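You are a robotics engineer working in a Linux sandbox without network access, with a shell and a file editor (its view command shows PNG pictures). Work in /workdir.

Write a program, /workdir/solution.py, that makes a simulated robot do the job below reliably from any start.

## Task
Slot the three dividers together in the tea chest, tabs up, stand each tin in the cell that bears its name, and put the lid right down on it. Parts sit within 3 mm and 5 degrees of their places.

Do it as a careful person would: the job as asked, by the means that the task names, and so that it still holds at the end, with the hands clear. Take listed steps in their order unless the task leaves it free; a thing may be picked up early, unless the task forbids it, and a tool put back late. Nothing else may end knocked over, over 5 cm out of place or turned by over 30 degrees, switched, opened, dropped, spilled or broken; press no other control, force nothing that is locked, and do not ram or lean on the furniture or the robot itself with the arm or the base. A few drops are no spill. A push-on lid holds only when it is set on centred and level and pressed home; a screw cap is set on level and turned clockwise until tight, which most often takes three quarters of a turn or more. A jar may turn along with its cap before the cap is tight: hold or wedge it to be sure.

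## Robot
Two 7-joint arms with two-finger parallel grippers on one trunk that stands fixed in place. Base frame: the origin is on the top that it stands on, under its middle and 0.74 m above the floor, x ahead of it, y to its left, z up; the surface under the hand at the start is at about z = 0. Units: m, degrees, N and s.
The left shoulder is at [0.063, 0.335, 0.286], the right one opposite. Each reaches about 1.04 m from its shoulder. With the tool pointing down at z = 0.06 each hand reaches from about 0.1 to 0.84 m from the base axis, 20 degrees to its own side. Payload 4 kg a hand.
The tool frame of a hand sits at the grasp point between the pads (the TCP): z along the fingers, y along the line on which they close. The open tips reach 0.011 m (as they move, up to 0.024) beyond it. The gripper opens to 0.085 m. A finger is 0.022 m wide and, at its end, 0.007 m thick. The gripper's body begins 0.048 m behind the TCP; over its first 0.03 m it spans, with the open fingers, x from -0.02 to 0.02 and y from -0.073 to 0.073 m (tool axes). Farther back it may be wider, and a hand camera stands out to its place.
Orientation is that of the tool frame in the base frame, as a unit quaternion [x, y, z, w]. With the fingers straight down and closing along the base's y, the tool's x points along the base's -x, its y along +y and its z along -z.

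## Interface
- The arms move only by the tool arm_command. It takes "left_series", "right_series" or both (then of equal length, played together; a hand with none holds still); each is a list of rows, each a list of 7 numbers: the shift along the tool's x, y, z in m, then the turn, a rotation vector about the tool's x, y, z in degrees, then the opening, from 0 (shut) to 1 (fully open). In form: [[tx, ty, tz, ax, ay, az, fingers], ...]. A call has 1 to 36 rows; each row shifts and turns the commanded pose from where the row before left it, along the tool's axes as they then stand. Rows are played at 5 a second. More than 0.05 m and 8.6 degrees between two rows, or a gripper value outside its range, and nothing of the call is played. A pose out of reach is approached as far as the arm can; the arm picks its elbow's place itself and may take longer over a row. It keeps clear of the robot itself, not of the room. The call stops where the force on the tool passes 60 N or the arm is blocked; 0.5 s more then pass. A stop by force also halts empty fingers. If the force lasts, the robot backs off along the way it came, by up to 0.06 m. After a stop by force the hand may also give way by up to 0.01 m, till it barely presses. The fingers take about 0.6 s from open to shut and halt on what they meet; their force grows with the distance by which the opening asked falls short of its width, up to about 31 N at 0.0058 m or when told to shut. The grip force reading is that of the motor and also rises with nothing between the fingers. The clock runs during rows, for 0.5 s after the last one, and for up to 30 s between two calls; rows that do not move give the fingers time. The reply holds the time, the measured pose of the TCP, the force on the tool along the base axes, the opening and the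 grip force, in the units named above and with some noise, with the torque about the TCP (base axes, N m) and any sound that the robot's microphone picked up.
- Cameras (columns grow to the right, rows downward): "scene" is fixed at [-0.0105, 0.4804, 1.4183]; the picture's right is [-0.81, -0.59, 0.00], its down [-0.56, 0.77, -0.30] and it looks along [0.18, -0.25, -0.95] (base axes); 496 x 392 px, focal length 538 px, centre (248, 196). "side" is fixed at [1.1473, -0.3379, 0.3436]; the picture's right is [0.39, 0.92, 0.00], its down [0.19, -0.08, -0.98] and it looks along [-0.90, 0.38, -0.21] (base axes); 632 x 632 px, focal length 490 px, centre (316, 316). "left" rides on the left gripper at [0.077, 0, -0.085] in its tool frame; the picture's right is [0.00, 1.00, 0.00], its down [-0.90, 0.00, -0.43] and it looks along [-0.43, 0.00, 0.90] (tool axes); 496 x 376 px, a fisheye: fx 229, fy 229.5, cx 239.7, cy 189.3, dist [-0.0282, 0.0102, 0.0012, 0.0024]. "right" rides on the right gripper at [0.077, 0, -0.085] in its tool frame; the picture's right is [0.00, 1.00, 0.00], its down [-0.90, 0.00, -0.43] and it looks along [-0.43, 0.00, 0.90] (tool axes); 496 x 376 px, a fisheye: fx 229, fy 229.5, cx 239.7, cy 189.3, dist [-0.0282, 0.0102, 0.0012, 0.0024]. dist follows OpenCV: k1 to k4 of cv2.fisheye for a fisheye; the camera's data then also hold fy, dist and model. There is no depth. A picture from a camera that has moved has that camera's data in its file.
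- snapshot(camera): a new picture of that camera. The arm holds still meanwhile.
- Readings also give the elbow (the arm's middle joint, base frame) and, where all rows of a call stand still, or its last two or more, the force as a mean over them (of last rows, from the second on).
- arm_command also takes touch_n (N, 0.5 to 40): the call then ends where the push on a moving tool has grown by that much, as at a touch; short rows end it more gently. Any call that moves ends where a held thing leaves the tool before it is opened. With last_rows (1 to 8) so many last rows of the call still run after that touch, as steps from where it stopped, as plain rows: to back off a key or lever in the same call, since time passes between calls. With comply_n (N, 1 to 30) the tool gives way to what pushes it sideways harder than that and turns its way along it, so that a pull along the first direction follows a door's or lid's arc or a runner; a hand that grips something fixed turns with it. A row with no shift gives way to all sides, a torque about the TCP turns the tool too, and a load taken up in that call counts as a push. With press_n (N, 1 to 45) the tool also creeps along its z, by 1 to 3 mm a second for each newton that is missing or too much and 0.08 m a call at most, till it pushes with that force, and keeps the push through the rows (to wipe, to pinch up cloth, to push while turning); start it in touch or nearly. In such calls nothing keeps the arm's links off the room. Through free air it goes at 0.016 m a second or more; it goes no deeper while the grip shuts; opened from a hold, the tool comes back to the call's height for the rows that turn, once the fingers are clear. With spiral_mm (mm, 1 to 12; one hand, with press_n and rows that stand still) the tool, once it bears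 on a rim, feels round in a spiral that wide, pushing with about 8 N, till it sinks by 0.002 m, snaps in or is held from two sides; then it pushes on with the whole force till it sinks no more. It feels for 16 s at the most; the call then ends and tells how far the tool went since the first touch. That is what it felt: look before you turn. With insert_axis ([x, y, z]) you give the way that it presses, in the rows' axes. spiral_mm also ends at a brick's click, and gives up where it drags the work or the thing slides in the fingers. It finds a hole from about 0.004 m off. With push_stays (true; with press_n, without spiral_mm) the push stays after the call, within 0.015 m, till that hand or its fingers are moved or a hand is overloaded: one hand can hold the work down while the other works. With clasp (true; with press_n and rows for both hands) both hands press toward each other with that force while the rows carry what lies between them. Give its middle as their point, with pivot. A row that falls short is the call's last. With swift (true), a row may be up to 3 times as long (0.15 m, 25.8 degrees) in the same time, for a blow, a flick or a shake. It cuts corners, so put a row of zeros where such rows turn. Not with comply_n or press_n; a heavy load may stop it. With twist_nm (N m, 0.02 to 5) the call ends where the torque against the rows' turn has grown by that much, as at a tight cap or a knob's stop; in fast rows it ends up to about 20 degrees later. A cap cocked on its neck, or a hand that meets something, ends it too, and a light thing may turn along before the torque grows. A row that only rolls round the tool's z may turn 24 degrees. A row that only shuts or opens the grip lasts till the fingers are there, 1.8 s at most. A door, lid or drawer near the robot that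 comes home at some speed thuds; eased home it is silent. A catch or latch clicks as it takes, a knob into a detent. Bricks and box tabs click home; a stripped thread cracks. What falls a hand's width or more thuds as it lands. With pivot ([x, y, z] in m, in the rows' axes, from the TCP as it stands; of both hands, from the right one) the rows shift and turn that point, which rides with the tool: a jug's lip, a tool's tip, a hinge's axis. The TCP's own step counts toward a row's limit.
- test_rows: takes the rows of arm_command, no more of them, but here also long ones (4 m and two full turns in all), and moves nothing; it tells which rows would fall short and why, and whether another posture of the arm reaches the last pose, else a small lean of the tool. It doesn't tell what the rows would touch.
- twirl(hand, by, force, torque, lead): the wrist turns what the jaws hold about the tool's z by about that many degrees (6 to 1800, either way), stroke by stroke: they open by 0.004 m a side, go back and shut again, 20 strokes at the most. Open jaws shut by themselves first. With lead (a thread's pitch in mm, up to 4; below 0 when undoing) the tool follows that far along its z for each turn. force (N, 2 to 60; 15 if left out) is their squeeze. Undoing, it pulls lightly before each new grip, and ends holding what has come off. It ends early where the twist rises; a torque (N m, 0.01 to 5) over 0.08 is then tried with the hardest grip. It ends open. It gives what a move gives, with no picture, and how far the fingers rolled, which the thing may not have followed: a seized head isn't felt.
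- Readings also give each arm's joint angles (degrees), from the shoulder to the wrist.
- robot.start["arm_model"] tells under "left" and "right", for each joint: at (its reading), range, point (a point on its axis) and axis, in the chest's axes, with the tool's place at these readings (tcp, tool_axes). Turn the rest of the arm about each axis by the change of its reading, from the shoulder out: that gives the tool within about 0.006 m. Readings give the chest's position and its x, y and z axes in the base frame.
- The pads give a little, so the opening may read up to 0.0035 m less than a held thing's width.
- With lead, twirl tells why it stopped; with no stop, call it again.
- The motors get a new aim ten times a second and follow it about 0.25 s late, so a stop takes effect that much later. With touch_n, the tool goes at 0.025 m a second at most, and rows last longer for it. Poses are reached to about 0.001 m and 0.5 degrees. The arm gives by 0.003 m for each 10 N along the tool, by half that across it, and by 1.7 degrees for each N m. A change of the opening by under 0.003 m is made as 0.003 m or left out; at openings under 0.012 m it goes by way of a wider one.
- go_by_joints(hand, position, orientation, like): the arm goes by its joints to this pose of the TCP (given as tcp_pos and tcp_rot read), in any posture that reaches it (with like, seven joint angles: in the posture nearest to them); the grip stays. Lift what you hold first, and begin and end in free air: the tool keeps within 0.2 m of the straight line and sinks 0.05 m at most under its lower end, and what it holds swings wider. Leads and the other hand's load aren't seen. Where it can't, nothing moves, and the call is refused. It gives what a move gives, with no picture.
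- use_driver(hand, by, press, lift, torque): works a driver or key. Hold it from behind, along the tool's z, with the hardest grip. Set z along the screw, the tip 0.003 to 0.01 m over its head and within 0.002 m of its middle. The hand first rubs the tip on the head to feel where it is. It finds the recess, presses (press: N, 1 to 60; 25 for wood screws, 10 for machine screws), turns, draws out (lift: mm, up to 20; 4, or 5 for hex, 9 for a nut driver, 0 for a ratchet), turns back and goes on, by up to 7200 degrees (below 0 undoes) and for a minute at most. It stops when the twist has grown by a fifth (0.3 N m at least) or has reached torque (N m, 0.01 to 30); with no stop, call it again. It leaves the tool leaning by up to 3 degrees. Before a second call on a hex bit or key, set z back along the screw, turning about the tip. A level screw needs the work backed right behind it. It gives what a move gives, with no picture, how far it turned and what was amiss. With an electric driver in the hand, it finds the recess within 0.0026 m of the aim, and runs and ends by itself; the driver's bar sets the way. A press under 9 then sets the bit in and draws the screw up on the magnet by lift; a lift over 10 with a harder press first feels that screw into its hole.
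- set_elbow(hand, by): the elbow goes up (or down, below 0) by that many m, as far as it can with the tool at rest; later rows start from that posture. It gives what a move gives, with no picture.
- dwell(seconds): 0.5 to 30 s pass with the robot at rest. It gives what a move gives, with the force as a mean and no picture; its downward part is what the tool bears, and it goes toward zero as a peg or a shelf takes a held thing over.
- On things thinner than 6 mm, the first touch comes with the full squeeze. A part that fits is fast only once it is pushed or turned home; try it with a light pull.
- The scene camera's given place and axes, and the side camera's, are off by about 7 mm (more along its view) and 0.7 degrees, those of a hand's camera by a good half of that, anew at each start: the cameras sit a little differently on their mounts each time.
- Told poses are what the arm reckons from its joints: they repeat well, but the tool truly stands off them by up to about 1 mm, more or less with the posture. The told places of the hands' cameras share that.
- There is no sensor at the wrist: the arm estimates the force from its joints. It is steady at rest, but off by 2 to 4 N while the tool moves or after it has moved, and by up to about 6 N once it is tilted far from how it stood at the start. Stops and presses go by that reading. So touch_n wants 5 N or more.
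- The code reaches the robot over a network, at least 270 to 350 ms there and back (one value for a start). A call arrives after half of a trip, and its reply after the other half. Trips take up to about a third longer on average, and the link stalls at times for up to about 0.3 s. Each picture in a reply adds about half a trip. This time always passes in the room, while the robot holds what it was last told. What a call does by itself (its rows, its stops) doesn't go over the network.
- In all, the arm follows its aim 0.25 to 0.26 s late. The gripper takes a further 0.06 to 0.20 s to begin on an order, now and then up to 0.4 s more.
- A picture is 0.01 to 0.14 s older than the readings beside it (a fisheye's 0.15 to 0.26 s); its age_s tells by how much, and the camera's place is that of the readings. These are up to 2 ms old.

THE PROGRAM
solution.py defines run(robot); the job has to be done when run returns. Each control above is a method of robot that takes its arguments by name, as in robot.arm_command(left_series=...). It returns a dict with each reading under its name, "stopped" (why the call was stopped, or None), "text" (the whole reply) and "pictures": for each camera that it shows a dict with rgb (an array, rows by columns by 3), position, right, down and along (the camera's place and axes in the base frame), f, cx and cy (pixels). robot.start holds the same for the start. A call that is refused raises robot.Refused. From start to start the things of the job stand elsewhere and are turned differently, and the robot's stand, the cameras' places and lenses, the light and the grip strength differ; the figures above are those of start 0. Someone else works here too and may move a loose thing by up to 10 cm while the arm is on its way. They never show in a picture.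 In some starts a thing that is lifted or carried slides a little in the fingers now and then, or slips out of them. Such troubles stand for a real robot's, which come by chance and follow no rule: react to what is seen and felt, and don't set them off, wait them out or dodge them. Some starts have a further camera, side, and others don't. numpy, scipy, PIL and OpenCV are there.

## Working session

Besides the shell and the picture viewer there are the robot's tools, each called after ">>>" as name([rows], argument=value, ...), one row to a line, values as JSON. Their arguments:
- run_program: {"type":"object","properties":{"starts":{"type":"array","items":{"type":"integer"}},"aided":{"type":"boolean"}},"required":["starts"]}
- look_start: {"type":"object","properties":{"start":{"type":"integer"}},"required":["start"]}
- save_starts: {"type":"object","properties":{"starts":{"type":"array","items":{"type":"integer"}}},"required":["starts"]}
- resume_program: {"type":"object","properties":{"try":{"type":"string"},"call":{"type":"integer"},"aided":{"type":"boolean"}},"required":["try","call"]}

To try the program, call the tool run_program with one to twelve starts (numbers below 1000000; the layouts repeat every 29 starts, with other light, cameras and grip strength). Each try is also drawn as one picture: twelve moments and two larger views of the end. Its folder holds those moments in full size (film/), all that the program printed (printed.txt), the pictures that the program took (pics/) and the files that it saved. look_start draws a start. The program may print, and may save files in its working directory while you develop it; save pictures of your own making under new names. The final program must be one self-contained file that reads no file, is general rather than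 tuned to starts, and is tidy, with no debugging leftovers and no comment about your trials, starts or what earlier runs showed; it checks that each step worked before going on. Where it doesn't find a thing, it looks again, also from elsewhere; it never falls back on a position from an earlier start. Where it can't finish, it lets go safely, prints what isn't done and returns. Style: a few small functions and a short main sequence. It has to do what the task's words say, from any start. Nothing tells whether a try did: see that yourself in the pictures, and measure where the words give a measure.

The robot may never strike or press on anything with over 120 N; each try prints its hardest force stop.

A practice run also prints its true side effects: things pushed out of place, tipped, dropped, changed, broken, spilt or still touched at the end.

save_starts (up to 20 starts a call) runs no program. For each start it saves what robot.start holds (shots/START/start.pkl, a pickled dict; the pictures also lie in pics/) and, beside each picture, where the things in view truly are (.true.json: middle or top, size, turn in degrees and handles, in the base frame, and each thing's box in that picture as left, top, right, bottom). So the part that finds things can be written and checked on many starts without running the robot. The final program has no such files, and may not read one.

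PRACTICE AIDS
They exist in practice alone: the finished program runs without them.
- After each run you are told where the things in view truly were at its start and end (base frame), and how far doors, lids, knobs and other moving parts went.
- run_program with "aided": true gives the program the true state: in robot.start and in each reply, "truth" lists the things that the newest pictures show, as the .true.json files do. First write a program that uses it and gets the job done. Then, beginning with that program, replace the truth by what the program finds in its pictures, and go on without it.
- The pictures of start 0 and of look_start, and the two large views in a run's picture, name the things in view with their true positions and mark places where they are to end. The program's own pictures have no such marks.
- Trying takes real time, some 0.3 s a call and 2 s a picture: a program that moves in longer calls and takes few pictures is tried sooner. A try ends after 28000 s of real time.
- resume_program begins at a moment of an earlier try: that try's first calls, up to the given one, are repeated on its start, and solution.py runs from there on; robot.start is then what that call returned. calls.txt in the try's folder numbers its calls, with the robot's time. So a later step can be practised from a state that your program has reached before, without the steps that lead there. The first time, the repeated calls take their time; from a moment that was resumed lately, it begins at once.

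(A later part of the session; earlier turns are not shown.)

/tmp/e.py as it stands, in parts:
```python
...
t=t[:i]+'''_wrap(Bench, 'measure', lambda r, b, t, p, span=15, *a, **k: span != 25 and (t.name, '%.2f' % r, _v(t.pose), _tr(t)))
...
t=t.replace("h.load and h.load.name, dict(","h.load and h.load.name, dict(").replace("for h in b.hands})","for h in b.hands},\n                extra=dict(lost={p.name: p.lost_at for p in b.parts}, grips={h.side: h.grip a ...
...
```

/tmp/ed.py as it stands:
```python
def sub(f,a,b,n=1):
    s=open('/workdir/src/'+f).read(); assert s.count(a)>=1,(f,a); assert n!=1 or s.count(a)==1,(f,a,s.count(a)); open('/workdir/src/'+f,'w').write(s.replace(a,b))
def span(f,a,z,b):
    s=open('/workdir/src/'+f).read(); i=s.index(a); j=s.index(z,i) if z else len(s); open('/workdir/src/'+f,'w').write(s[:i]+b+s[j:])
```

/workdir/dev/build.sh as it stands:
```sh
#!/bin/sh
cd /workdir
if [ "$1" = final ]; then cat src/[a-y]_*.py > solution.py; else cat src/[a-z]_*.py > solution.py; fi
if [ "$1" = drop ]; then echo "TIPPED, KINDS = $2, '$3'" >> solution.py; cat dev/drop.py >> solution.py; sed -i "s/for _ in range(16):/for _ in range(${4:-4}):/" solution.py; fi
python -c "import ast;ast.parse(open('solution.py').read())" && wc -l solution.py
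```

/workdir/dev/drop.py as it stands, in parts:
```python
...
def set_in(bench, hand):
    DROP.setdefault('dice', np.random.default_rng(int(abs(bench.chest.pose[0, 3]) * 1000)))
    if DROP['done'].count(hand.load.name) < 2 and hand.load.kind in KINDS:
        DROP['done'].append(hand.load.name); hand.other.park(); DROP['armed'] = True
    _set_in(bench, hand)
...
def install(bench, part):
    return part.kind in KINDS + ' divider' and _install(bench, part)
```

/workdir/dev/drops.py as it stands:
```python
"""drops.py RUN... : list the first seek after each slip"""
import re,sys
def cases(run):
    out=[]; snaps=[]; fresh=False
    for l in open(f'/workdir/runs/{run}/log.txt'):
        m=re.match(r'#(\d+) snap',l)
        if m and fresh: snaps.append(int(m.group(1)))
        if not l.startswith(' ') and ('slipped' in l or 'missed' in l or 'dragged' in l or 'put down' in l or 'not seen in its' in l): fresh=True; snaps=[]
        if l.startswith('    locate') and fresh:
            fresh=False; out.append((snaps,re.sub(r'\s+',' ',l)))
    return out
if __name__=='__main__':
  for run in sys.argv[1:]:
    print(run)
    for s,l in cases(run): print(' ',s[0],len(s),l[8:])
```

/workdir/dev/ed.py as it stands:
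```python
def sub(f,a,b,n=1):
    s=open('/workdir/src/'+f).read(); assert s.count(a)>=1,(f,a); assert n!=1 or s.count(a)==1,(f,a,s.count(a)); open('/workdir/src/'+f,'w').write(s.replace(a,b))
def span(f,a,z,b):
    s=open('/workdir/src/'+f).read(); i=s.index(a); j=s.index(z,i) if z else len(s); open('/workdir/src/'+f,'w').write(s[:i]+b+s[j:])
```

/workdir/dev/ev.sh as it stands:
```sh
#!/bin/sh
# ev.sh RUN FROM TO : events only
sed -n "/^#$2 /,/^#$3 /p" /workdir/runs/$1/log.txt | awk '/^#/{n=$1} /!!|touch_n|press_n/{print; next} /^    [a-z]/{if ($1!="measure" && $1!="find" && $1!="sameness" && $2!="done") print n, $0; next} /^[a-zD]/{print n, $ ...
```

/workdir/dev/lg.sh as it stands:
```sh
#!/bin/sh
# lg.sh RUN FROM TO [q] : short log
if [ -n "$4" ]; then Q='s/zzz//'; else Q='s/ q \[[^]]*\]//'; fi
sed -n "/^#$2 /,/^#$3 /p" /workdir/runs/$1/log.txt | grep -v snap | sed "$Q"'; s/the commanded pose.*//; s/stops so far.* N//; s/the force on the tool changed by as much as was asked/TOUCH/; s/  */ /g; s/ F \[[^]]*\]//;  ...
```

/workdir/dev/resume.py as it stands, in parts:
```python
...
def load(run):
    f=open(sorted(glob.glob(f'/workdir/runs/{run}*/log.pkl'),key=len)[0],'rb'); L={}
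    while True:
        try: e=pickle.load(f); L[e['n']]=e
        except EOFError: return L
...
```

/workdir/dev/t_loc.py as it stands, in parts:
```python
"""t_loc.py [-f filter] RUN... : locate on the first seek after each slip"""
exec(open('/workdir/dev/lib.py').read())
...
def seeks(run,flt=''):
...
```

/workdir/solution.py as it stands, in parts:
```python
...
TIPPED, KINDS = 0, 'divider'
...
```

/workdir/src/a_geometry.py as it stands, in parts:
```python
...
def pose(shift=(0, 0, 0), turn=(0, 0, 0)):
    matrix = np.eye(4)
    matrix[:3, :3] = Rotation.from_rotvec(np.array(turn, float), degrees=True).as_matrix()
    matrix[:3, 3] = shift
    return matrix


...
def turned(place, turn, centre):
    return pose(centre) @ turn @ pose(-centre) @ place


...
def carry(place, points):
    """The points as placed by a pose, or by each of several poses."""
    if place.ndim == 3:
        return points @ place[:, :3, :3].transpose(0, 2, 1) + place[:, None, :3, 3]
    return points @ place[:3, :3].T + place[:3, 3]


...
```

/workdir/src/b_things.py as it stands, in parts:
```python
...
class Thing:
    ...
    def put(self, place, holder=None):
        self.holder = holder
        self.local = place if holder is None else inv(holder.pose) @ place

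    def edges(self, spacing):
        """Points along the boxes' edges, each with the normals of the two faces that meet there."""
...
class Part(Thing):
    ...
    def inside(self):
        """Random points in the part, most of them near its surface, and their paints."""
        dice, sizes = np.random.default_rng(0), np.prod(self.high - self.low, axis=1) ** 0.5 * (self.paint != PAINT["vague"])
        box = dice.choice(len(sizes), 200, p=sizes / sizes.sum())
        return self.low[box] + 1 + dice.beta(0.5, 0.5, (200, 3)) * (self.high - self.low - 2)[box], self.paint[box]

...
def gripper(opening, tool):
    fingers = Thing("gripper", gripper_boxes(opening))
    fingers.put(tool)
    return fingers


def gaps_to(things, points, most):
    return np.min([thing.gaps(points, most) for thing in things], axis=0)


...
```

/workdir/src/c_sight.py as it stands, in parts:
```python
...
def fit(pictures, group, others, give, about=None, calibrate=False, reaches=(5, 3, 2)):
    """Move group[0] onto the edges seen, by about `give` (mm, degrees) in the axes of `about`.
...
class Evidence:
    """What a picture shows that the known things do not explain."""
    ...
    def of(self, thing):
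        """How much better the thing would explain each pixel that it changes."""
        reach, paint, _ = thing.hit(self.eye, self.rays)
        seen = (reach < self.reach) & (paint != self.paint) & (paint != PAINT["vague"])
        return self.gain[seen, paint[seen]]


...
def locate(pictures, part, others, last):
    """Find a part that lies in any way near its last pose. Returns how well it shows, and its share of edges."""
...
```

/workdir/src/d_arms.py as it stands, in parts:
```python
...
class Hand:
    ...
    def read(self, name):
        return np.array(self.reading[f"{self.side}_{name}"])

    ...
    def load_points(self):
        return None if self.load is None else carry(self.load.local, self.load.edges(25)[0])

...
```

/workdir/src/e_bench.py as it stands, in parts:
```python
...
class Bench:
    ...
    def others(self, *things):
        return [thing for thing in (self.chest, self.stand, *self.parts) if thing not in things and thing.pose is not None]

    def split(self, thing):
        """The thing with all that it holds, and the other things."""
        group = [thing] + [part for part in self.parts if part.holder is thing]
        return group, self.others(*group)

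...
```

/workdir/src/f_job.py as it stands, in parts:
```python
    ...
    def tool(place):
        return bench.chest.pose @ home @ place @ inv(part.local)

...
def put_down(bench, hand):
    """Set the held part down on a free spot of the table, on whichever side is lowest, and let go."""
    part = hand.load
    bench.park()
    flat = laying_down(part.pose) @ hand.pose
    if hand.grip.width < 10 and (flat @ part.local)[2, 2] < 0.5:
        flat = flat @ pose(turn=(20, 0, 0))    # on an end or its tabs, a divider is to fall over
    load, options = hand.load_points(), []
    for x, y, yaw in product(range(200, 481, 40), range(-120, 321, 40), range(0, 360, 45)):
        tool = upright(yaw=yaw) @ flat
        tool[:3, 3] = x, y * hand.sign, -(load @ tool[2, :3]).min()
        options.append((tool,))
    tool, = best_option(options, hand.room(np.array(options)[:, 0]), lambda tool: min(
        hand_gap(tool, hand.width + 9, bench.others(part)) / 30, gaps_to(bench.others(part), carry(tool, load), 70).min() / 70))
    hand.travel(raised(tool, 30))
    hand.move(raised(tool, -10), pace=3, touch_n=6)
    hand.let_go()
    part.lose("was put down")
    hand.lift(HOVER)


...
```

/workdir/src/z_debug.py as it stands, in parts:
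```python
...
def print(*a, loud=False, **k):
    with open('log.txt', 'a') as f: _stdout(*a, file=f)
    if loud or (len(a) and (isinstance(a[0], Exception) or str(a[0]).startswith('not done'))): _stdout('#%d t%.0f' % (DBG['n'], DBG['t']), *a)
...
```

```bash
cd /workdir/dev; ./ev.sh 014_start7 62 82 | head -12; sed -n '/^#78 /,$p' ../runs/014_start7/log.txt | grep -m6 -E "TROUBLE|^#" | cut -c1-120; ./ev.sh 014_start6 45 165 | grep -v touch_n; grep -h EVIDENCE ../runs/014_*/log.txt | awk '{print $(NF-2)}' | tr '\n' ' '
```

```text
#62 the twin slipped out of the fingers
#73 locate twin [1.9 0.7] centre [257.9 58.8 39.7] up [0.8 -0.4 -0.0] x [0.4 0.7 0.4] true [259. 58.] z9 yaw 60.0 tilt 94 
#74 choose_grip twin left 58 [380.9 -60.5 37.8 122.2 3.6 5.6 0.1] 
#77 t286 L arm 12 [245.4 32.8 38.6] w74.1 {'touch_n': 8} 
#79 fit twin 0.8 [232.3 72.3 41.5 96.2 31.5 65.7] true [259. 58.] z9 yaw 60.0 tilt 93 
#81 there is no room for the hands
#81 there is no room for the hands
#81 there is no room for the hands
#81 there is no room for the hands
#81 there is no room for the hands
#81 there is no room for the hands
#81 there is no room for the hands
#78 t288 L arm 2 [245.5  32.6  38.9] F [-1.6, -0.5, 0.9] w58.0 q [  70   36   14  119  -10   32 -112]  
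#79 snap left
#80 t290 L arm 7 [246.   32.6  83.9] F [-1.2, 0.2, -1.8] w58.0 q [  72   30   16  117   -8   40 -113]  
#81 t296 L arm 23 [400.2 499.6 272. ] F [-0.7, -1.8, -2.5] w58.0 q [ -5  12  27 100  -6  69   8]  
   TROUBLE in choose_meeting there is no room for the hands
   TROUBLE in put_down there is no room for the hands
#45 the twin slipped out of the fingers
#56 locate twin [1.7 0.5] centre [231.2 -242.2 32.7] up [-0.0 -0.8 0.4] x [-1. 0.0 0.] true [231. -246.] z19 yaw 179.0 tilt 56 
#57 choose_drag twin left [265.8 -236.0 55.6] [-50. 0. 0.] 
#60 t229 L arm 20 [218.7 -236.9 57.6] w0.0 {'press_n': 7} 
#61 the twin had to be dragged clear
#72 locate twin [1.8 0.3] centre [208.4 -250.5 36.7] up [0.0 1. -0.1] x [1. -0.0 -0.0] true [207. -257.] z19 yaw 176.0 tilt 56 
#81 locate twin [1.8 0.4] centre [208.6 -258.1 37.1] up [0.0 0.8 -0.5] x [-1. 0.0 0.0] true [207. -257.] z19 yaw 176.0 tilt 56 
#83 choose_grip twin right 40 [263.2 67.3 59.7 -69.9 -32.2 -0.4 0.1] 
#89 the twin was missed by the fingers
#98 locate twin [2.0 0.5] centre [208.2 -266.6 37.0] up [-0.0 -0.8 0.5] x [1. -0.0 0.0] true [208. -266.] z19 yaw 180.0 tilt 56 
#100 choose_grip twin right 5 [252.9 -63.4 57.5 63.6 56.5 0.9 0.5] 
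#106 the twin was missed by the fingers
#115 locate twin [1.7 0.4] centre [209.8 -247.6 39.2] up [-0.0 0.8 -0.5] x [-1. -0.0 0.0] true [209. -247.] z18 yaw 178.0 tilt 47 
#124 locate twin [1.7 0.3] centre [208.1 -251.1 40.0] up [0.0 1. -0.0] x [1. -0.0 0.0] true [209. -247.] z18 yaw 178.0 tilt 47 
#126 choose_grip twin left 58 [571.5 -74.2 59.5 73.2 -5.4 4.1 -0.2] 
#132 the twin was missed by the fingers
#143 locate twin [2.0 0.7] centre [211.1 -245.1 39.8] up [-0.0 -0.7 0.6] x [1. -0.0 0.] true [210. -244.] z18 yaw 180.0 tilt 47 
#144 choose_drag twin left [248.9 -235.0 57.7] [50. 0. 0.] 
#147 t642 L arm 20 [296.6 -234.5 40.2] w0.0 {'press_n': 7} 
#148 the twin had to be dragged clear
#159 locate twin [2. 0.6] centre [246.2 -231.8 57.1] up [-0.3 -0.8 0.5] x [-0.5 0.5 0.5] true [245. -231.] z6 yaw 134.0 tilt 60 
#160 choose_grip twin left 40 [434.6 -58.1 103.6 36.2 -30.5 -1.9 0.5] 
2.29 2.43 2.42 2.33 2.20 2.49 2.23 2.24 2.33 2.27 2.37 2.49 
```

```bash
cd /workdir; python - <<'E'
exec(open('/workdir/dev/ed.py').read())
F='f_job.py'
sub(F,'''    load, options = hand.load_points(), []
''','''    load, options = np.vstack([hand.load_points(), gripper(hand.width, None).edges(25)[0]]), []
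''')
sub(F,'''x, y * hand.sign, -(load @ tool[2, :3]).min()''','''x, y * hand.sign, 1 - (load @ tool[2, :3]).min()''')
s=open('dev/drop.py').read()
s=s.replace("count(hand.load.name) < 2 and","count(hand.load.name) < 1 + (KINDS == 'divider') and").replace("return part.kind in KINDS + ' divider' and _install","return (part.kind in KINDS or KINDS != 'divider') and _install")
open('dev/drop.py','w').write(s)
E
sed -n '/^def put_down/,/^def install/p' src/f_job.py; cat dev/tab.py | head -20; python - <<'E'
import sys; sys.path.insert(0,'/workdir/dev')
import json,glob,numpy as np
from tab import truth
out=[]
for n in range(29):
    T=[t for f in glob.glob(f'/workdir/shots/{n}/pics/*.true.json') for t in (lambda j:j if isinstance(j,list) else j.get('things',[]))(json.load(open(f)))]
    M={tuple(t['centre'][:2]) for t in T if t['name']=='mug'}; P={t['name']:t['centre'][:2] for t in T if t['name']!='mug' and 'centre' in t}
    d=min([(round(1e3*np.hypot(*(np.array(m)-p))),k[:5]) for m in M for k,p in P.items()] or [(999,'')]); out.append(f'{n}:{d[0]}{d[1]}')
print(' '.join(out))
E
```

```text
def put_down(bench, hand):
    """Set the held part down on a free spot of the table, on whichever side is lowest, and let go."""
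    part = hand.load
    bench.park()
    flat = laying_down(part.pose) @ hand.pose
    if hand.grip.width < 10 and (flat @ part.local)[2, 2] < 0.5:
        flat = flat @ pose(turn=(20, 0, 0))    # on an end or its tabs, a divider is to fall over
    load, options = np.vstack([hand.load_points(), gripper(hand.width, None).edges(25)[0]]), []
    for x, y, yaw in product(range(200, 481, 40), range(-120, 321, 40), range(0, 360, 45)):
        tool = upright(yaw=yaw) @ flat
        tool[:3, 3] = x, y * hand.sign, 1 - (load @ tool[2, :3]).min()
        options.append((tool,))
    tool, = best_option(options, hand.room(np.array(options)[:, 0]), lambda tool: min(
        hand_gap(tool, hand.width + 9, bench.others(part)) / 30, gaps_to(bench.others(part), carry(tool, load), 70).min() / 70))
    hand.travel(raised(tool, 30))
    hand.move(raised(tool, -10), pace=3, touch_n=6)
    hand.let_go()
    part.lose("was put down")
    hand.lift(HOVER)


def install(bench, part):
import json,glob,pickle
def truth(s):
    T={}
    for f in glob.glob(f'/workdir/shots/{s}/pics/*.true.json'):
        for t in json.load(open(f))['things']:
            T.setdefault(t['name'],t)
    return T
if __name__=='__main__':
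  for s in range(29):
    T=truth(s)
    st=pickle.load(open(f'/workdir/shots/{s}/start.pkl','rb'))
    print('==',s, st['left_tcp_pos'],st['right_tcp_pos'],list(st['pictures']), st['chest position'], st['pictures']['scene']['position'])
    for n in sorted(T):
        t=T[n]; print('   ',n.ljust(20),t['centre'],t['size'],t['yaw'],t['tilt'], {k:v for k,v in t.items() if k not in('name','centre','size','yaw','tilt','box','foot_top_z')} or '')
0:999 1:284rooib 2:999 3:193mint  4:999 5:999 6:999 7:999 8:999 9:242mint  10:999 11:999 12:999 13:999 14:999 15:999 16:195mint  17:999 18:187mint  19:999 20:999 21:999 22:999 23:203mint  24:999 25:999 26:242mint  27:203mint  28:235rooib
```

```bash
cd /workdir; dev/build.sh drop 0.3 "tin lid" 10
```

```text
1526 solution.py
```

>>> run_program(starts=[9,10,11,12], aided=true)

```text
start 9: the program ran to its end; ended at 1594 s after 452 calls; force stops 0; side effects: none; picture: runs/015_start9/film.png
truly, at the start (base frame, m): tea chest middle [0.27, -0.057, 0.027], turned -151.0 degrees; mint tin middle [0.416, -0.432, 0.031], turned -97.0 degrees; assam tin middle [0.296, -0.363, 0.031], turned -81.0 degrees; earl grey tin middle [0.498, -0.238, 0.031], turned -174.0 degrees; lemon tin middle [0.329, -0.218, 0.031], turned 117.0 degrees; rooibos tin middle [0.431, -0.357, 0.031], turned -79.0 degrees; breakfast tin middle [0.198, -0.371, 0.031], turned -70.0 degrees; twin tab divider middle [0.385, 0.159, 0.035], turned -23.0 degrees; long divider middle [0.367, 0.117, 0.035], turned -23.0 degrees; middle tab divider middle [0.402, 0.2, 0.035], turned -23.0 degrees; tea chest lid middle [0.249, 0.356, 0.028], turned 12.0 degrees; divider stand middle [0.385, 0.159, 0.011], turned -113.0 degrees; mug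 middle [0.59, -0.6, 0.048], turned 40.0 degrees
truly, at the end (base frame, m): tea chest middle [0.27, -0.056, 0.027], turned -151.0 degrees; mint tin middle [0.325, 0.008, 0.041], turned 29.0 degrees; assam tin middle [0.274, -0.021, 0.041], turned 28.0 degrees; earl grey tin middle [0.204, -0.059, 0.041], turned 29.0 degrees; lemon tin middle [0.354, -0.044, 0.041], turned 29.0 degrees; rooibos tin middle [0.303, -0.074, 0.041], turned -152.0 degrees; breakfast tin middle [0.233, -0.111, 0.041], turned 28.0 degrees; twin tab divider middle [0.32, -0.029, 0.039], turned -61.0 degrees; long divider middle [0.271, -0.057, 0.039], turned -151.0 degrees; middle tab divider middle [0.257, -0.064, 0.039], turned -61.0 degrees; tea chest lid middle [0.27, -0.056, 0.074], turned 29.0 degrees; mug middle [0.59, 0.5, 0.048], turned 40.0 degrees; mug middle [0.59, -0.6, 0.048], turned 40.0 degrees; divider stand middle [0.385, 0.159, 0.011], turned -113.0 degrees
#93 t304 the lemon tin slipped out of the fingers
#143 t485 the rows must be a list of 1 to 36 entries
#185 t604 the rooibos tin does not go in
#245 t832 the breakfast tin slipped out of the fingers
#283 t974 the mint tin slipped out of the fingers
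#320 t1113 the assam tin slipped out of the fingers
#359 t1262 the earl grey tin slipped out of the fingers
#421 t1467 the lid slipped out of the fingers

start 10: the program ran to its end; ended at 2792 s after 714 calls; force stops 0; side effects: tc breakfast on the floor; picture: runs/015_start10/film.png
truly, at the start (base frame, m): tea chest middle [0.207, -0.029, 0.027], turned -179.0 degrees; mint tin middle [0.161, 0.392, 0.031], turned 67.0 degrees; assam tin middle [0.499, 0.094, 0.031], turned -72.0 degrees; earl grey tin middle [0.265, 0.148, 0.031], turned 172.0 degrees; lemon tin middle [0.373, 0.055, 0.031], turned 48.0 degrees; rooibos tin middle [0.177, 0.254, 0.031], turned -156.0 degrees; breakfast tin middle [0.329, 0.347, 0.031], turned 77.0 degrees; twin tab divider middle [0.282, -0.307, 0.035], turned 170.0 degrees; long divider middle [0.29, -0.263, 0.035], turned 170.0 degrees; middle tab divider middle [0.275, -0.352, 0.035], turned 170.0 degrees; tea chest lid middle [0.244, -0.522, 0.028], turned -33.0 degrees; divider stand middle [0.282, -0.307, 0.011], turned 80.0 degrees
truly, at the end (base frame, m): tea chest middle [0.207, -0.029, 0.027], turned -179.0 degrees; mint tin middle [0.161, 0.392, 0.031], turned 67.0 degrees; assam tin middle [0.499, 0.094, 0.031], turned -72.0 degrees; earl grey tin middle [0.263, 0.155, 0.031], turned 173.0 degrees; lemon tin middle [0.289, -0.058, 0.041], turned -179.0 degrees; rooibos tin middle [0.229, -0.06, 0.041], turned -180.0 degrees; breakfast tin middle [0.74, 0.708, -0.715], turned 151.0 degrees; twin tab divider middle [0.264, -0.028, 0.039], turned -89.0 degrees; long divider middle [0.207, -0.03, 0.039], turned -179.0 degrees; middle tab divider middle [0.191, -0.03, 0.039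], turned -89.0 degrees; tea chest lid middle [0.244, -0.522, 0.028], turned -33.0 degrees; divider stand middle [0.282, -0.307, 0.011], turned 80.0 degrees; mug middle [0.01, 0.5, 0.048], turned -140.0 degrees
#93 t320 the lemon tin is not where it was
#112 t400 the lemon tin slipped out of the fingers
#131 t477 the lemon tin slipped out of the fingers
#171 t619 the lemon tin is not seen in its place
#197 t730 the lemon tin is not seen in its place
#235 t882 the rooibos tin slipped out of the fingers
#303 t1122 the rooibos tin is not seen in its place
#341 t1262 the breakfast tin slipped out of the fingers
#369 t1368 the right hand missed the breakfast tin
#372 t1376 the breakfast tin slipped out of the fingers
#447 t1666 the breakfast tin was not found
#514 t1942 the breakfast tin was not found
#576 t2186 the breakfast tin was not found
#640 t2448 the breakfast tin was missed by the fingers
#664 t2565 the breakfast tin was missed by the fingers
#689 t2680 the breakfast tin was missed by the fingers
#710 t2782 the right hand did not get through
#714 t2791 not done: breakfast tin, mint tin, assam tin, earl grey tin, lid

start 11: the program ran to its end; ended at 1486 s after 409 calls; force stops 0; side effects: none; picture: runs/015_start11/film.png
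truly, at the start (base frame, m): tea chest middle [0.349, 0.006, 0.027], turned 77.0 degrees; mint tin middle [0.335, 0.295, 0.031], turned 171.0 degrees; assam tin middle [0.288, 0.189, 0.031], turned -178.0 degrees; earl grey tin middle [0.186, 0.105, 0.031], turned 4.0 degrees; lemon tin middle [0.371, 0.19, 0.031], turned 98.0 degrees; rooibos tin middle [0.045, 0.193, 0.031], turned -161.0 degrees; breakfast tin middle [0.515, 0.276, 0.031], turned -139.0 degrees; twin tab divider middle [0.248, -0.228, 0.035], turned 163.0 degrees; long divider middle [0.261, -0.185, 0.035], turned 163.0 degrees; middle tab divider middle [0.235, -0.272, 0.035], turned 163.0 degrees; tea chest lid middle [0.27, -0.455, 0.028], turned -50.0 degrees; divider stand middle [0.248, -0.228, 0.011], turned 73.0 degrees
truly, at the end (base frame, m): tea chest middle [0.35, 0.006, 0.027], turned 77.0 degrees; mint tin middle [0.361, -0.079, 0.041], turned -103.0 degrees; assam tin middle [0.375, -0.021, 0.041], turned -104.0 degrees; earl grey tin middle [0.392, 0.057, 0.041], turned 75.0 degrees; lemon tin middle [0.304, -0.065, 0.041], turned 76.0 degrees; rooibos tin middle [0.315, -0.008, 0.041], turned 76.0 degrees; breakfast tin middle [0.332, 0.07, 0.041], turned -103.0 degrees; twin tab divider middle [0.337, -0.051, 0.039], turned 167.0 degrees; long divider middle [0.35, 0.006, 0.039], turned 77.0 degrees; middle tab divider middle [0.353, 0.021, 0.039], turned 167.0 degrees; tea chest lid middle [0.35, 0.006, 0.074], turned -103.0 degrees; mug middle [0.06, -0.55, 0.048], turned -140.0 degrees; divider stand middle [0.248, -0.228, 0.011], turned 73.0 degrees; mug middle [0.06, 0.55, 0.048], turned -140.0 degrees
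#100 t331 the lemon tin slipped out of the fingers
#160 t556 the rooibos tin slipped out of the fingers
#185 t656 the rooibos tin is not seen in its place
#228 t812 the breakfast tin slipped out of the fingers
#265 t947 the mint tin slipped out of the fingers
#302 t1081 the assam tin slipped out of the fingers
#340 t1232 the earl grey tin slipped out of the fingers
#380 t1376 the lid slipped out of the fingers

start 12: the program ran to its end; ended at 1442 s after 398 calls; force stops 0; side effects: none; picture: runs/015_start12/film.png
truly, at the start (base frame, m): tea chest middle [0.291, 0.033, 0.027], turned 107.0 degrees; mint tin middle [0.203, 0.401, 0.031], turned 118.0 degrees; assam tin middle [0.495, 0.265, 0.031], turned 134.0 degrees; earl grey tin middle [0.078, 0.104, 0.031], turned 148.0 degrees; lemon tin middle [0.268, 0.236, 0.031], turned -51.0 degrees; rooibos tin middle [0.125, 0.227, 0.031], turned 112.0 degrees; breakfast tin middle [0.363, 0.506, 0.031], turned 163.0 degrees; twin tab divider middle [0.202, -0.191, 0.035], turned -170.0 degrees; long divider middle [0.194, -0.147, 0.035], turned -170.0 degrees; middle tab divider middle [0.209, -0.236, 0.035], turned -170.0 degrees; tea chest lid middle [0.316, -0.398, 0.028], turned 167.0 degrees; divider stand middle [0.202, -0.191, 0.011], turned 100.0 degrees
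truly, at the end (base frame, m): tea chest middle [0.291, 0.033, 0.027], turned 107.0 degrees; mint tin middle [0.345, -0.033, 0.041], turned 107.0 degrees; assam tin middle [0.326, 0.021, 0.041], turned -72.0 degrees; earl grey tin middle [0.303, 0.098, 0.041], turned 107.0 degrees; lemon tin middle [0.287, -0.053, 0.041], turned -73.0 degrees; rooibos tin middle [0.269, 0.004, 0.041], turned 107.0 degrees; breakfast tin middle [0.245, 0.081, 0.041], turned 106.0 degrees; twin tab divider middle [0.309, -0.022, 0.039], turned -163.0 degrees; long divider middle [0.291, 0.033, 0.039], turned 107.0 degrees; middle tab divider middle [0.286, 0.047, 0.039], turned -163.0 degrees; tea chest lid middle [0.292, 0.032, 0.074], turned 107.0 degrees; mug middle [0.06, -0.55, 0.048], turned -140.0 degrees; mug middle [0.06, 0.55, 0.048], turned -140.0 degrees
#84 t287 the lemon tin is not where it was
#104 t370 the lemon tin slipped out of the fingers
#142 t510 the rooibos tin slipped out of the fingers
#180 t650 the breakfast tin slipped out of the fingers
#218 t786 the mint tin slipped out of the fingers
#258 t926 the assam tin slipped out of the fingers
#297 t1064 the earl grey tin slipped out of the fingers
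#368 t1324 the lid slipped out of the fingers
```

```bash
cd /workdir/dev; ./ev.sh 015_start9 138 190 | cut -c1-140 | head -24; grep -h EVIDENCE ../runs/015_*/log.txt | awk '{print substr($2,1,4), $(NF-2) "/" $(NF-1)}' | tr '\n' ' '; echo;  ./ev.sh 015_start10 160 172;  ./ev.sh 015_start11 178 186
```

```text
#139 t480 R arm 12 [437.7 -363.3 73.4] w31.5 {'touch_n': 8} 
#141 fit rooibos tin 0.4 [437.4 -360.6 0.9 -0.0 0.0 10.9] true [435. -354.] z0 yaw -79.0 tilt 0 
#142 DROP rooibos tin 34 False
#142 the rows must be a list of 1 to 36 entries
#163 measure_load rooibos tin 0.5 in hand [3.0 -1.3 4.2 0.3 -0.6 2.3] true [307. -78.] z90 yaw 118.0 tilt 0 
#164 t562 R arm 36 [300.5 -72.3 126.1] w15.6 {'touch_n': 6} !! row 17 : TOUCH; 
#164 is_seated rooibos tin False [-0.6 -0.1 47.6 -0.1 0.0 0.0] true [307. -80.] z50 yaw 116.0 tilt 5 
#167 measure_load rooibos tin 0.5 in hand [-0.3 -2.2 4.5 0.0 5.8 2.4] true [307. -80.] z84 yaw 116.0 tilt 5 
#168 t570 R arm 6 [301.5 -76.1 158.9] w15.6 {'touch_n': 8} 
#170 measure_load rooibos tin 0.4 in hand [0.7 -2.3 5.5 0.7 5.3 1.9] true [305. -80.] z84 yaw 116.0 tilt 2 
#171 t577 R arm 36 [301. -74.3 126.2] w15.6 {'touch_n': 6} !! row 15 : TOUCH; 
#171 is_seated rooibos tin False [-1.0 -0.5 49.4 -0.0 0.6 0.1] true [306. -81.] z49 yaw 117.0 tilt 7 
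#174 measure_load rooibos tin 0.4 in hand [5.3 -2.4 6.8 0.6 12.0 0.8] true [306. -82.] z80 yaw 117.0 tilt 7 
#175 t584 R arm 6 [298.1 -71.5 157.3] w15.6 {'touch_n': 8} 
#177 measure_load rooibos tin 0.5 in hand [7.9 -3.8 6.4 0.7 9.5 1.7] true [300. -74.] z82 yaw 118.0 tilt 2 
#178 t592 R arm 36 [295.4 -69.9 123.3] w15.6 {'touch_n': 6} !! row 16 : TOUCH; 
#178 is_seated rooibos tin False [-1.4 -0.5 47.1 -0.0 0.5 -0.0] true [300. -77.] z44 yaw 117.0 tilt 12 
#181 measure_load rooibos tin 0.5 in hand [12.5 -3.4 10.5 0.7 5.1 1.4] true [301. -77.] z78 yaw 117.0 tilt 12 
#182 t599 R arm 5 [292.2 -66.9 152.4] w15.6 {'touch_n': 8} 
#184 measure_load rooibos tin 0.5 in hand [13.7 -4.0 11.1 0.8 3.2 -1.1] true [299. -76.] z72 yaw 116.0 tilt 16 
#185 t604 R arm 5 [291.6 -66.4 151.5] w15.6 {'touch_n': 8} 
#185 the rooibos tin does not go in
#189 t625 R arm 17 [197.8 119.4 79.8] w15.6 {'touch_n': 6} !! row 8 : TOUCH; 
twin 2.50/116 long 2.41/346 midd 2.16/157 lemo -0.26/419 lemo -0.03/375 lemo 0.96/417 rooi -0.09/509 rooi 1.12/600 twin 1.95/144 long 2.44/393 midd 2.23/138 lemo 2.33/394 rooi -0.54/572 rooi 0.92/624 brea 1.64/679 mint 1.73/417 assa 1.54/589 earl 2.08/679 lid 1.52/3764 twin 2.01/140 long 2.52/296 midd 2.31/135 lemo 2.16/413 rooi 1.12/787 brea 0.88/703 mint 1.82/548 assa 0.44/574 earl 2.03/815 lid 1.43/3768 twin 2.29/220 long 2.17/382 midd 2.45/223 lemo 0.14/399 rooi 0.69/648 brea 0.76/702 mint 1.63/393 assa 1.56/518 earl 2.09/676 lid 1.62/3099 
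#164 measure_load lemon tin 0.9 in hand [2.6 -0.7 -1.7 -1.0 -1.5 -5.0] true [288. -58.] z89 yaw -5.0 tilt 1 
#165 t604 R arm 6 [284.4 -60.8 165.1] w16.0 {'touch_n': 8} 
#167 measure_load lemon tin 0.8 in hand [2.5 -0.8 -1.9 -1.1 -1.5 -6.0] true [287. -60.] z89 yaw 1.0 tilt 1 
#168 t616 R arm 36 [284.5 -59.7 84.7] w16.0 {'touch_n': 6} !! row 35 : TOUCH; 
#168 is_seated lemon tin True [-0.5 -0.6 0.3 -0.0 -0.1 0.0] true [287. -59.] z10 yaw 1.0 tilt 1 
#171 of lemon tin EVIDENCE -0.2 419 
#171 the lemon tin is not seen in its place
#181 measure_load rooibos tin 0.7 in hand [1.1 -0.1 0.5 -0.7 0.2 -0.3] true [320. -10.] z89 yaw 77.0 tilt 0 
#182 t652 L arm 36 [312.1 -7. 84.1] w15.6 {'touch_n': 6} !! row 36 : TOUCH; 
#182 is_seated rooibos tin True [1.3 1.0 0.7 0.0 -0.1 0.3] true [315. -6.] z10 yaw 77.0 tilt 0 
#185 of rooibos tin EVIDENCE -0.5 572 
#185 the rooibos tin is not seen in its place
```

```bash
cd /workdir/dev; ./ev.sh 015_start10 341 714 | cut -c1-175; W=120 ./lg.sh 015_start10 362 373 q
```

```text
#341 the breakfast tin slipped out of the fingers
#350 locate breakfast tin [1.7 0.8] centre [281.2 93.7 36.1] up [0.0 0.7 -0.7] x [0.0 0.7 0.7] true [281. 84.] z-1 yaw 88.0 tilt 45 
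#352 choose_grip breakfast tin left 50 [329.4 -47.7 58.7 -43.9 -0.0 0.0 -0.] 
#355 t1323 L arm 12 [281. 86.1 59.4] w66.5 {'touch_n': 8} 
#357 fit breakfast tin 0.0 [280.6 71.8 58.1 -102.5 -99.5 -42.3] true [281. 84.] z-1 yaw 88.0 tilt 45 
#359 choose_meeting [610.7 -6.3 230. 63.4 16.4 -68.1 -11.2] [343.8 15.1 251.9 42.0 17.9 45.4 7.6] 
#363 measure_load breakfast tin 0.9 in hand [3.3 0.2 -1.7 -1.7 0.1 -1.8] true [472. 33.] z173 yaw 21.0 tilt 112 
#363 fit breakfast tin 1.0 [476.4 44.5 219.4 45.7 -51.7 38.9] true [472. 33.] z173 yaw 21.0 tilt 112 
#365 t1360 R arm 12 [449.9 -14.1 254.2] w40.5 {'touch_n': 8} 
#369 the right hand missed the breakfast tin
#372 t1376 L arm 20 [391.5 342.7 251.9] w18.0 !! heard: thud row 11 : the held thing left the tool; 
#372 the breakfast tin slipped out of the fingers
#373 t1379 L arm 9 [400.7 502.1 270.] w0.0 !! heard: thud
#397 locate breakfast tin [0.2 0.2] centre [469.2 528.1 115.7] up [0.0 0.1 -0.9] x [1. -0.0 0.0] true [740. 708.] z-740 yaw 151.0 tilt 90 
#420 locate breakfast tin [1.3 0.2] centre [22.5 -589.0 37.9] up [-0.3 -0.9 0.] x [-0. -0. 1.] true [740. 708.] z-740 yaw 151.0 tilt 90 
#429 locate breakfast tin [1.0 0.2] centre [25.2 -578.6 38.] up [-0.7 0.6 0.] x [0. 0. -1.] true [740. 708.] z-740 yaw 151.0 tilt 90 
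#438 locate breakfast tin [0.4 0.2] centre [708.3 558.8 37.9] up [-0.9 0.3 -0.] x [0. -0. 1.] true [740. 708.] z-740 yaw 151.0 tilt 90 
#447 locate breakfast tin [0.5 0.2] centre [807.2 724.3 38.] up [0.4 0.8 -0.] x [0. 0. -1.] true [740. 708.] z-740 yaw 151.0 tilt 90 
#447 the breakfast tin was not found
#471 locate breakfast tin [0.2 0.2] centre [486.6 532.7 108.5] up [-0.1 0.2 -0.9] x [0.9 0.1 -0.1] true [740. 708.] z-740 yaw 151.0 tilt 90 
#495 locate breakfast tin [1.1 0.2] centre [36.4 -587.9 38.] up [0.8 -0.5 -0.] x [-0. -0. -1.] true [740. 708.] z-740 yaw 151.0 tilt 90 
#504 locate breakfast tin [0.8 0.2] centre [24.4 -583.8 38.] up [0.5 -0.8 -0.] x [0. -0. -1.] true [740. 708.] z-740 yaw 151.0 tilt 90 
#514 locate breakfast tin [0.1 0.1] centre [750.5 303.8 38.] up [0.1 1. -0.] x [0. -0. -1.] true [740. 708.] z-740 yaw 151.0 tilt 90 
#514 the breakfast tin was not found
#537 locate breakfast tin [0.2 0.2] centre [464.6 534.8 113.2] up [0.1 -0.4 0.9] x [-0.9 -0.1 0.1] true [740. 708.] z-740 yaw 151.0 tilt 90 
#560 locate breakfast tin [0.3 0.1] centre [653.0 652.8 31.] up [-0. 0. -1.] x [-0.8 -0.5 -0.] true [740. 708.] z-740 yaw 151.0 tilt 90 
#568 locate breakfast tin [0.5 0.2] centre [751.1 770.1 31.] up [-0. -0. -1.] x [0.9 -0.4 -0.] true [740. 708.] z-740 yaw 151.0 tilt 90 
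#576 locate breakfast tin [0.2 0.2] centre [726.7 531.0 37.9] up [-0.7 0.6 0.] x [-0. -0. 1.] true [740. 708.] z-740 yaw 151.0 tilt 90 
#576 the breakfast tin was not found
#601 locate breakfast tin [0.2 0.2] centre [447.5 531.4 106.0] up [0.0 -0.6 0.7] x [1. 0.0 -0.0] true [740. 708.] z-740 yaw 151.0 tilt 90 
#624 locate breakfast tin [1.1 0.2] centre [27.1 -585.8 38.] up [-0.0 -1. -0.] x [0. -0. -1.] true [740. 708.] z-740 yaw 151.0 tilt 90 
#633 locate breakfast tin [1.0 0.3] centre [31.4 -582.8 37.9] up [1. -0.0 -0.] x [-0. -0. 1.] true [740. 708.] z-740 yaw 151.0 tilt 90 
#634 choose_grip breakfast tin right 16 [409.9 -51.6 48.1 -131.7 -13.9 51.6 -6.8] 
#637 t2443 R arm 12 [75.5 -586.5 49.4] w31.6 {'touch_n': 8} 
#640 the breakfast tin was missed by the fingers
#649 locate breakfast tin [0.8 0.3] centre [17.1 -572.1 38.] up [0.9 -0.4 -0.] x [0. 0. -1.] true [740. 708.] z-740 yaw 151.0 tilt 90 
#658 locate breakfast tin [0.8 0.3] centre [-0.1 -592.3 31.] up [-0. 0. -1.] x [-0.7 -0.7 -0.] true [740. 708.] z-740 yaw 151.0 tilt 90 
#661 choose_grip breakfast tin right 50 [269.1 -102.8 56.7 -32.8 0. 0. 0.] 
#664 t2565 R arm 8 [1. -593.5 126.4] w66.8 !! row 5 : the held thing left the tool; 
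#664 the breakfast tin was missed by the fingers
#672 locate breakfast tin [0.8 0.2] centre [11.3 -568.5 37.9] up [-0.8 0.5 0.] x [0. 0. 1.] true [740. 708.] z-740 yaw 151.0 tilt 90 
#681 locate breakfast tin [0.9 0.3] centre [10.2 -581.3 38.] up [-0.0 -1. -0.] x [0. 0. -1.] true [740. 708.] z-740 yaw 151.0 tilt 90 
#683 choose_grip breakfast tin right 16 [547.1 -103.3 48.1 -171.6 -13.9 51.6 -6.8] 
#687 t2676 R arm 12 [1.4 -637.3 61.1] w31.6 {'touch_n': 8} !! row 7 : TOUCH; 
#689 the breakfast tin was missed by the fingers
#699 locate breakfast tin [0.9 0.2] centre [15.1 -573.0 38.] up [-0.2 -0.9 0.] x [0. -0. -1.] true [740. 708.] z-740 yaw 151.0 tilt 90 
#700 t2735 R arm 25 [39.7 -559.6 171.] w31.6 !! the right upper arm leant on something, up to 64 N hardest press of base, trunk or arm so far: 63 N row 15 : the arm was b
#701 t2742 R arm 34 [22.1 -538.7 171.1] w31.6 !! the right upper arm leant on something, up to 16 N hardest press of base, trunk or arm so far: 63 N
#703 t2747 R arm 13 [18.1 -585.3 171.6] w31.6 !! hardest press of base, trunk or arm so far: 63 N
#705 t2752 R arm 18 [45.9 -563.9 172.5] w31.6 !! hardest press of base, trunk or arm so far: 63 N
#706 locate breakfast tin [1.1 0.3] centre [0.5 -565.4 38.] up [-0.9 0.2 0.] x [0. 0. -1.] true [740. 708.] z-740 yaw 151.0 tilt 90 
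#707 t2770 R arm 14 [400.4 -498.3 270.7] w31.6 !! hardest press of base, trunk or arm so far: 63 N
#708 t2775 R go_ 0 [399.8 -499.5 270.] w31.6 !! hardest press of base, trunk or arm so far: 63 N
#709 t2776 R arm 2 [399.8 -499.6 270.] w85.2 !! hardest press of base, trunk or arm so far: 63 N
#709 choose_grip breakfast tin right 50 [258.8 -82.6 52.2 69.7 0. -15. -0.] 
#710 t2782 R arm 18 [29.9 -575. 114.4] w60.4 !! hardest press of base, trunk or arm so far: 63 N
#710 the right hand did not get through
#711 t2783 R arm 17 [29.4 -573.1 116.9] w68.3 !! hardest press of base, trunk or arm so far: 63 N row 3 : the held thing left the tool; 
#712 t2786 R arm 10 [29.3 -572.8 200.2] w65.6 !! hardest press of base, trunk or arm so far: 63 N
#713 t2790 R go_ 0 [400.4 -499.5 269.5] w65.6 !! hardest press of base, trunk or arm so far: 63 N
#714 t2791 R arm 2 [400. -500. 269.9] w85.2 !! hardest press of base, trunk or arm so far: 63 N
 measure_load breakfast tin 0.92 in hand [ 3.35 0.24 -1.76 -1.72 0.15 -1.87] true [472. 33.] z173 yaw 21.0 tilt 112 
 fit breakfast tin 1.00 [476.45 44.53 219.41 45.7 -51.7 38.95] true [472. 33.] z173 yaw 21.0 tilt 112 
#364 t1357 R arm 6 [441.9 -40.1 276.8] w40.5 q [ -6 14 -22 121 -67 38 87] 
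#365 t1360 R arm 12 [449.9 -14.1 254.2] w40.5 q [ -3 18 -24 120 -72 32 91] {'touch_n': 8} 
#366 t1362 R arm 2 [449.9 -14.2 254.3] w0.0 q [ -3 18 -24 120 -72 32 91] 
#367 t1364 R arm 2 [449.9 -14.2 254.3] w39.9 q [ -3 18 -24 120 -72 32 91] 
#368 t1366 R arm 8 [437.4 -54. 290.1] w39.9 q [ -8 11 -21 120 -65 42 85] 
#369 t1368 R arm 5 [424.5 -93.2 326.6] w39.9 q [-13 5 -17 119 -59 52 81] 
 TROUBLE in hand_over the right hand missed the breakfast tin
the right hand missed the breakfast tin
#370 t1372 R arm 17 [ 402. -498.6 271.2] w39.9 q [-19 12 9 100 -2 68 4] 
#371 t1374 R arm 2 [ 402.1 -498.4 271.1] w85.2 q [-19 12 9 100 -2 68 4] 
#372 t1376 L arm 20 [391.5 342.7 251.9] w18.0 q [-22 31 -16 87 -5 94 -40] !! heard: thud stopped in row 11 (left hand): 
 TROUBLE in put_down the breakfast tin slipped out of the fingers
the breakfast tin slipped out of the fingers
#373 t1379 L arm 9 [400.7 502.1 270. ] w0.0 q [-39 13 -15 99 4 68 -2] !! heard: thud
```

```bash
cd /workdir/dev; export OMP_NUM_THREADS=1 OPENBLAS_NUM_THREADS=1; W=150 ./lg.sh 015_start9 134 142; grep "find rooibos" ../runs/015_start9/log.txt | cut -c1-130; cat see.py | head -20; python see.py 015_start9 137 141 162 163
```

```text
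#134 t464 R arm 17 [ 399.6 -501.8 267.5] w25.5 
#135 t466 R arm 2 [ 399.6 -502.1 267.5] w85.2 
 choose_grip rooibos tin right 16 [377.18 -3.08 71.77 -61.74 -0.02 0.01 -0. ] 
#136 t475 R arm 12 [ 436.4 -351.2 125.9] w31.5 
 measure rooibos tin 0.59 [ 438.51 -361.93 0.99 -0.07 0.02 10.33] true [ 431. -357.] z0 yaw -79.0 tilt 0 
#138 t477 R arm 4 [ 436.9 -363.8 109. ] w31.5 
#139 t480 R arm 12 [ 437.7 -363.3 73.4] w31.5 {'touch_n': 8} 
#140 t482 R arm 2 [ 437.9 -363.3 73.6] w15.6 
 fit rooibos tin 0.40 [ 437.42 -360.62 0.99 -0.07 0.01 10.93] true [ 435. -354.] z0 yaw -79.0 tilt 0 
#142 t485 R arm 7 [ 437.8 -363. 118.8] w15.6 
    find rooibos tin [ 436.55 -350.33   -0.23   -0.02    0.01   10.18] true [ 431. -357.] z0 yaw -79.0 tilt 0 (2.0s)
"""see.py RUN thing n1 n2 ... : pictures with the believed outline (state at next snapshot if '+')"""
exec(open('/workdir/dev/lib.py').read())
L=load(sys.argv[1]); ims=[]; K=sorted(L)
for a in sys.argv[3:]:
    n=int(a.rstrip('+')); e=L[n]; b,by=restore(e); pic=picture(e,b)
    if a.endswith('+'):
        i=K.index(n)+1
        while K[i]==K[i-1]+1 and i+1<len(K): i+=1
        b2,by2=restore(L[K[i]])
        for t in (b.chest,b.stand,*b.parts):
            h,l=L[K[i]]['things'][t.name]; t.holder=by.get(h); t.local=l
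    t=[v for k,v in by.items() if k.startswith(sys.argv[2])]
    g,o=b.split(t[0]) if t else ([],[])
    im=show(pic,g,o); cv2.putText(im,a,(10,30),0,1,(0,255,255),2); ims.append(im)
if len(ims)>1 and len(ims)%2: ims.append(ims[0]*0)
cv2.imwrite('/workdir/pics/m.png',ims[0] if len(ims)==1 else np.vstack([np.hstack(ims[i:i+2]) for i in range(0,len(ims),2)]))Traceback (most recent call last):
  File "/workdir/dev/see.py", line 5, in <module>
    n=int(a.rstrip('+')); e=L[n]; b,by=restore(e); pic=picture(e,b)
                            ~^^^
KeyError: 162
```

```bash
cd /workdir/dev; export OMP_NUM_THREADS=1 OPENBLAS_NUM_THREADS=1; python see.py 015_start9 rooibos 137+ 141; python - <<'E'
import cv2
im=cv2.imread('/workdir/pics/m.png'); h,w=im.shape[:2]; a=im[150:600,250:750]; b=im[250:700,w//2+250:w//2+750]
cv2.imwrite('/workdir/pics/m.png',cv2.resize(cv2.hconcat([a,b]),None,fx=1.3,fy=1.3))
E
```

```text
(no output)
```

View /workdir/pics/m.png

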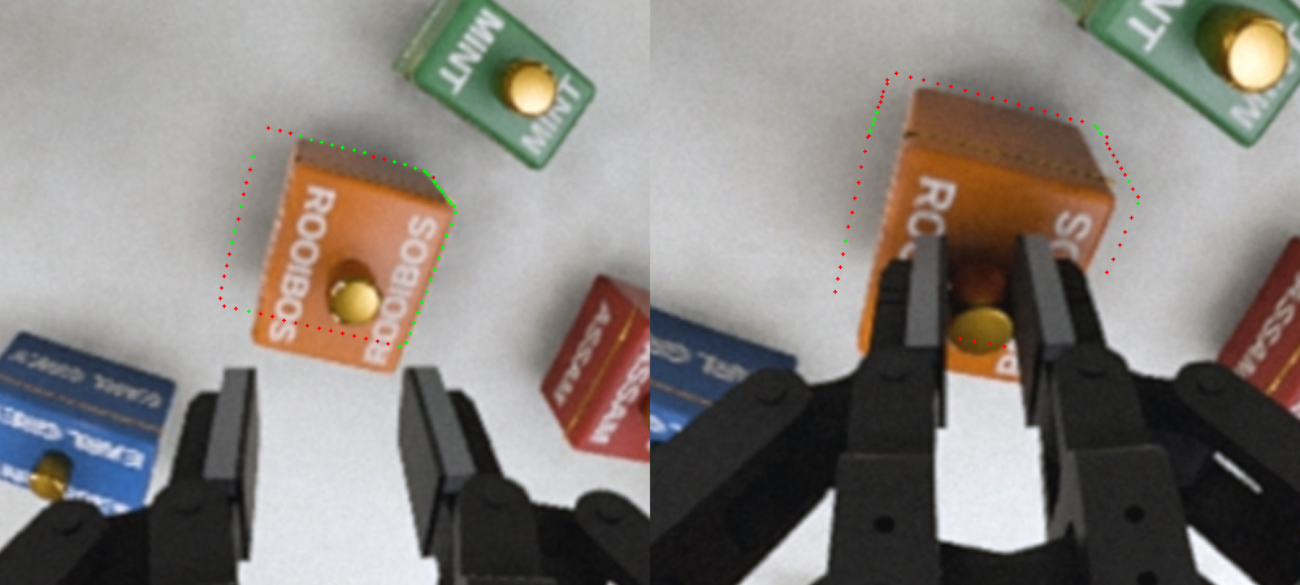

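```bash
cd /workdir; export OMP_NUM_THREADS=1 OPENBLAS_NUM_THREADS=1; python - <<'E'
import glob,re,collections,numpy as np
S=collections.defaultdict(list)
for f in glob.glob('runs/01[0-5]_*/log.txt'):
    L=open(f).read().split('\n')
    for i,l in enumerate(L):
        m=re.match(r'    measure (\w+)[a-z ]* ([\d.]+) ',l)
        if m and any('choose_grip' in x for x in L[i-4:i]): S[m[1]].append(float(m[2]))
        elif m and m[1]=='chest': S['chest'].append(float(m[2]))
        m=re.match(r'    measure_load ([a-z ]*) ([\d.]+) ',l)
        if m and 'meeting' not in ' '.join(L[i-6:i]): S['load '+m[1].split()[-1]].append(float(m[2]))
for k,v in S.items(): print(k,len(v),np.sort(v)[:9],np.median(v))
E
cd dev; python - <<'E'
exec(open('t_loc.py').read().split("if __name__")[0])
for n,b,p,pics,last,T in seeks('015_start10','breakfast'):
    o=b.others(p); g,s=locate(pics,p,o,last); P=p.pose; views=[Evidence(q,o) for q in pics]; body=np.array([0,0,23])
    for turn in [(0,0,0),*(180*np.eye(3)),(90,0,0),(-90,0,0)]:
        p.put(P@turned(np.eye(4),pose(turn=turn),body)); g0=np.concatenate([v.of(p) for v in views]).sum()
        s=fit(pics,[p],o,(3,3,3,4,4,4),reaches=(7,5,3,2)); G=np.concatenate([v.of(p) for v in views]); pts=carry(p.pose,p.inside[0])
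        print(turn,p.pose[:3,2],'g0 %.0f g %.0f n %d s %.2f open %.2f'%(g0,G.sum(),len(G),s,np.mean((gaps_to(o,pts,8)>0)&(pts[:,2]>-2))))
    p.put(P); pickle.dump(P,open(f'/tmp/loc_015_start10_{n}.pkl','wb')); print(n); break
E
```

```text
stand 73 [0.64 0.64 0.65 0.65 0.67 0.67 0.67 0.69 0.69] 0.79
chest 764 [0.09 0.11 0.11 0.11 0.13 0.13 0.14 0.14 0.14] 0.88
lemon 14 [0.05 0.55 0.65 0.68 0.69 0.7  0.71 0.72 0.74] 0.715
load tin 136 [0.3  0.3  0.33 0.42 0.45 0.5  0.51 0.53 0.54] 0.73
rooibos 10 [0.59 0.75 0.76 0.77 0.78 0.84 0.88 0.89 0.93] 0.81
breakfast 9 [0.7  0.73 0.74 0.95 0.96 0.96 0.96 0.99 0.99] 0.96
mint 8 [0.46 0.82 0.89 0.93 0.93 0.93 0.95 1.  ] 0.93
assam 7 [0.68 0.71 0.71 0.72 0.72 0.75 0.93] 0.72
earl 7 [0.74 0.74 0.86 0.94 0.99 0.99 1.  ] 0.94
lid 7 [0.72 0.72 0.75 0.77 0.77 0.78 0.79] 0.77
load lid 8 [0.69 0.71 0.71 0.74 0.77 0.83 0.89 0.92] 0.755
load divider 132 [0.38 0.38 0.39 0.39 0.42 0.42 0.43 0.43 0.43] 0.845
(0, 0, 0) [-0.02 -0.71  0.71] g0 8833 g 8833 n 4535 s 0.91 open 1.00
[180.   0.   0.] [ 0.02  0.71 -0.71] g0 8506 g 8509 n 4477 s 0.88 open 0.99
[  0. 180.   0.] [ 0.02  0.71 -0.71] g0 8506 g 8508 n 4476 s 0.89 open 0.99
[  0.   0. 180.] [-0.02 -0.71  0.71] g0 8833 g 8833 n 4535 s 0.91 open 1.00
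(90, 0, 0) [ 1.   -0.07  0.01] g0 7634 g 7591 n 4537 s 0.52 open 0.99
(-90, 0, 0) [-1.   -0.02  0.04] g0 7767 g 7641 n 4517 s 0.61 open 0.98
343
```

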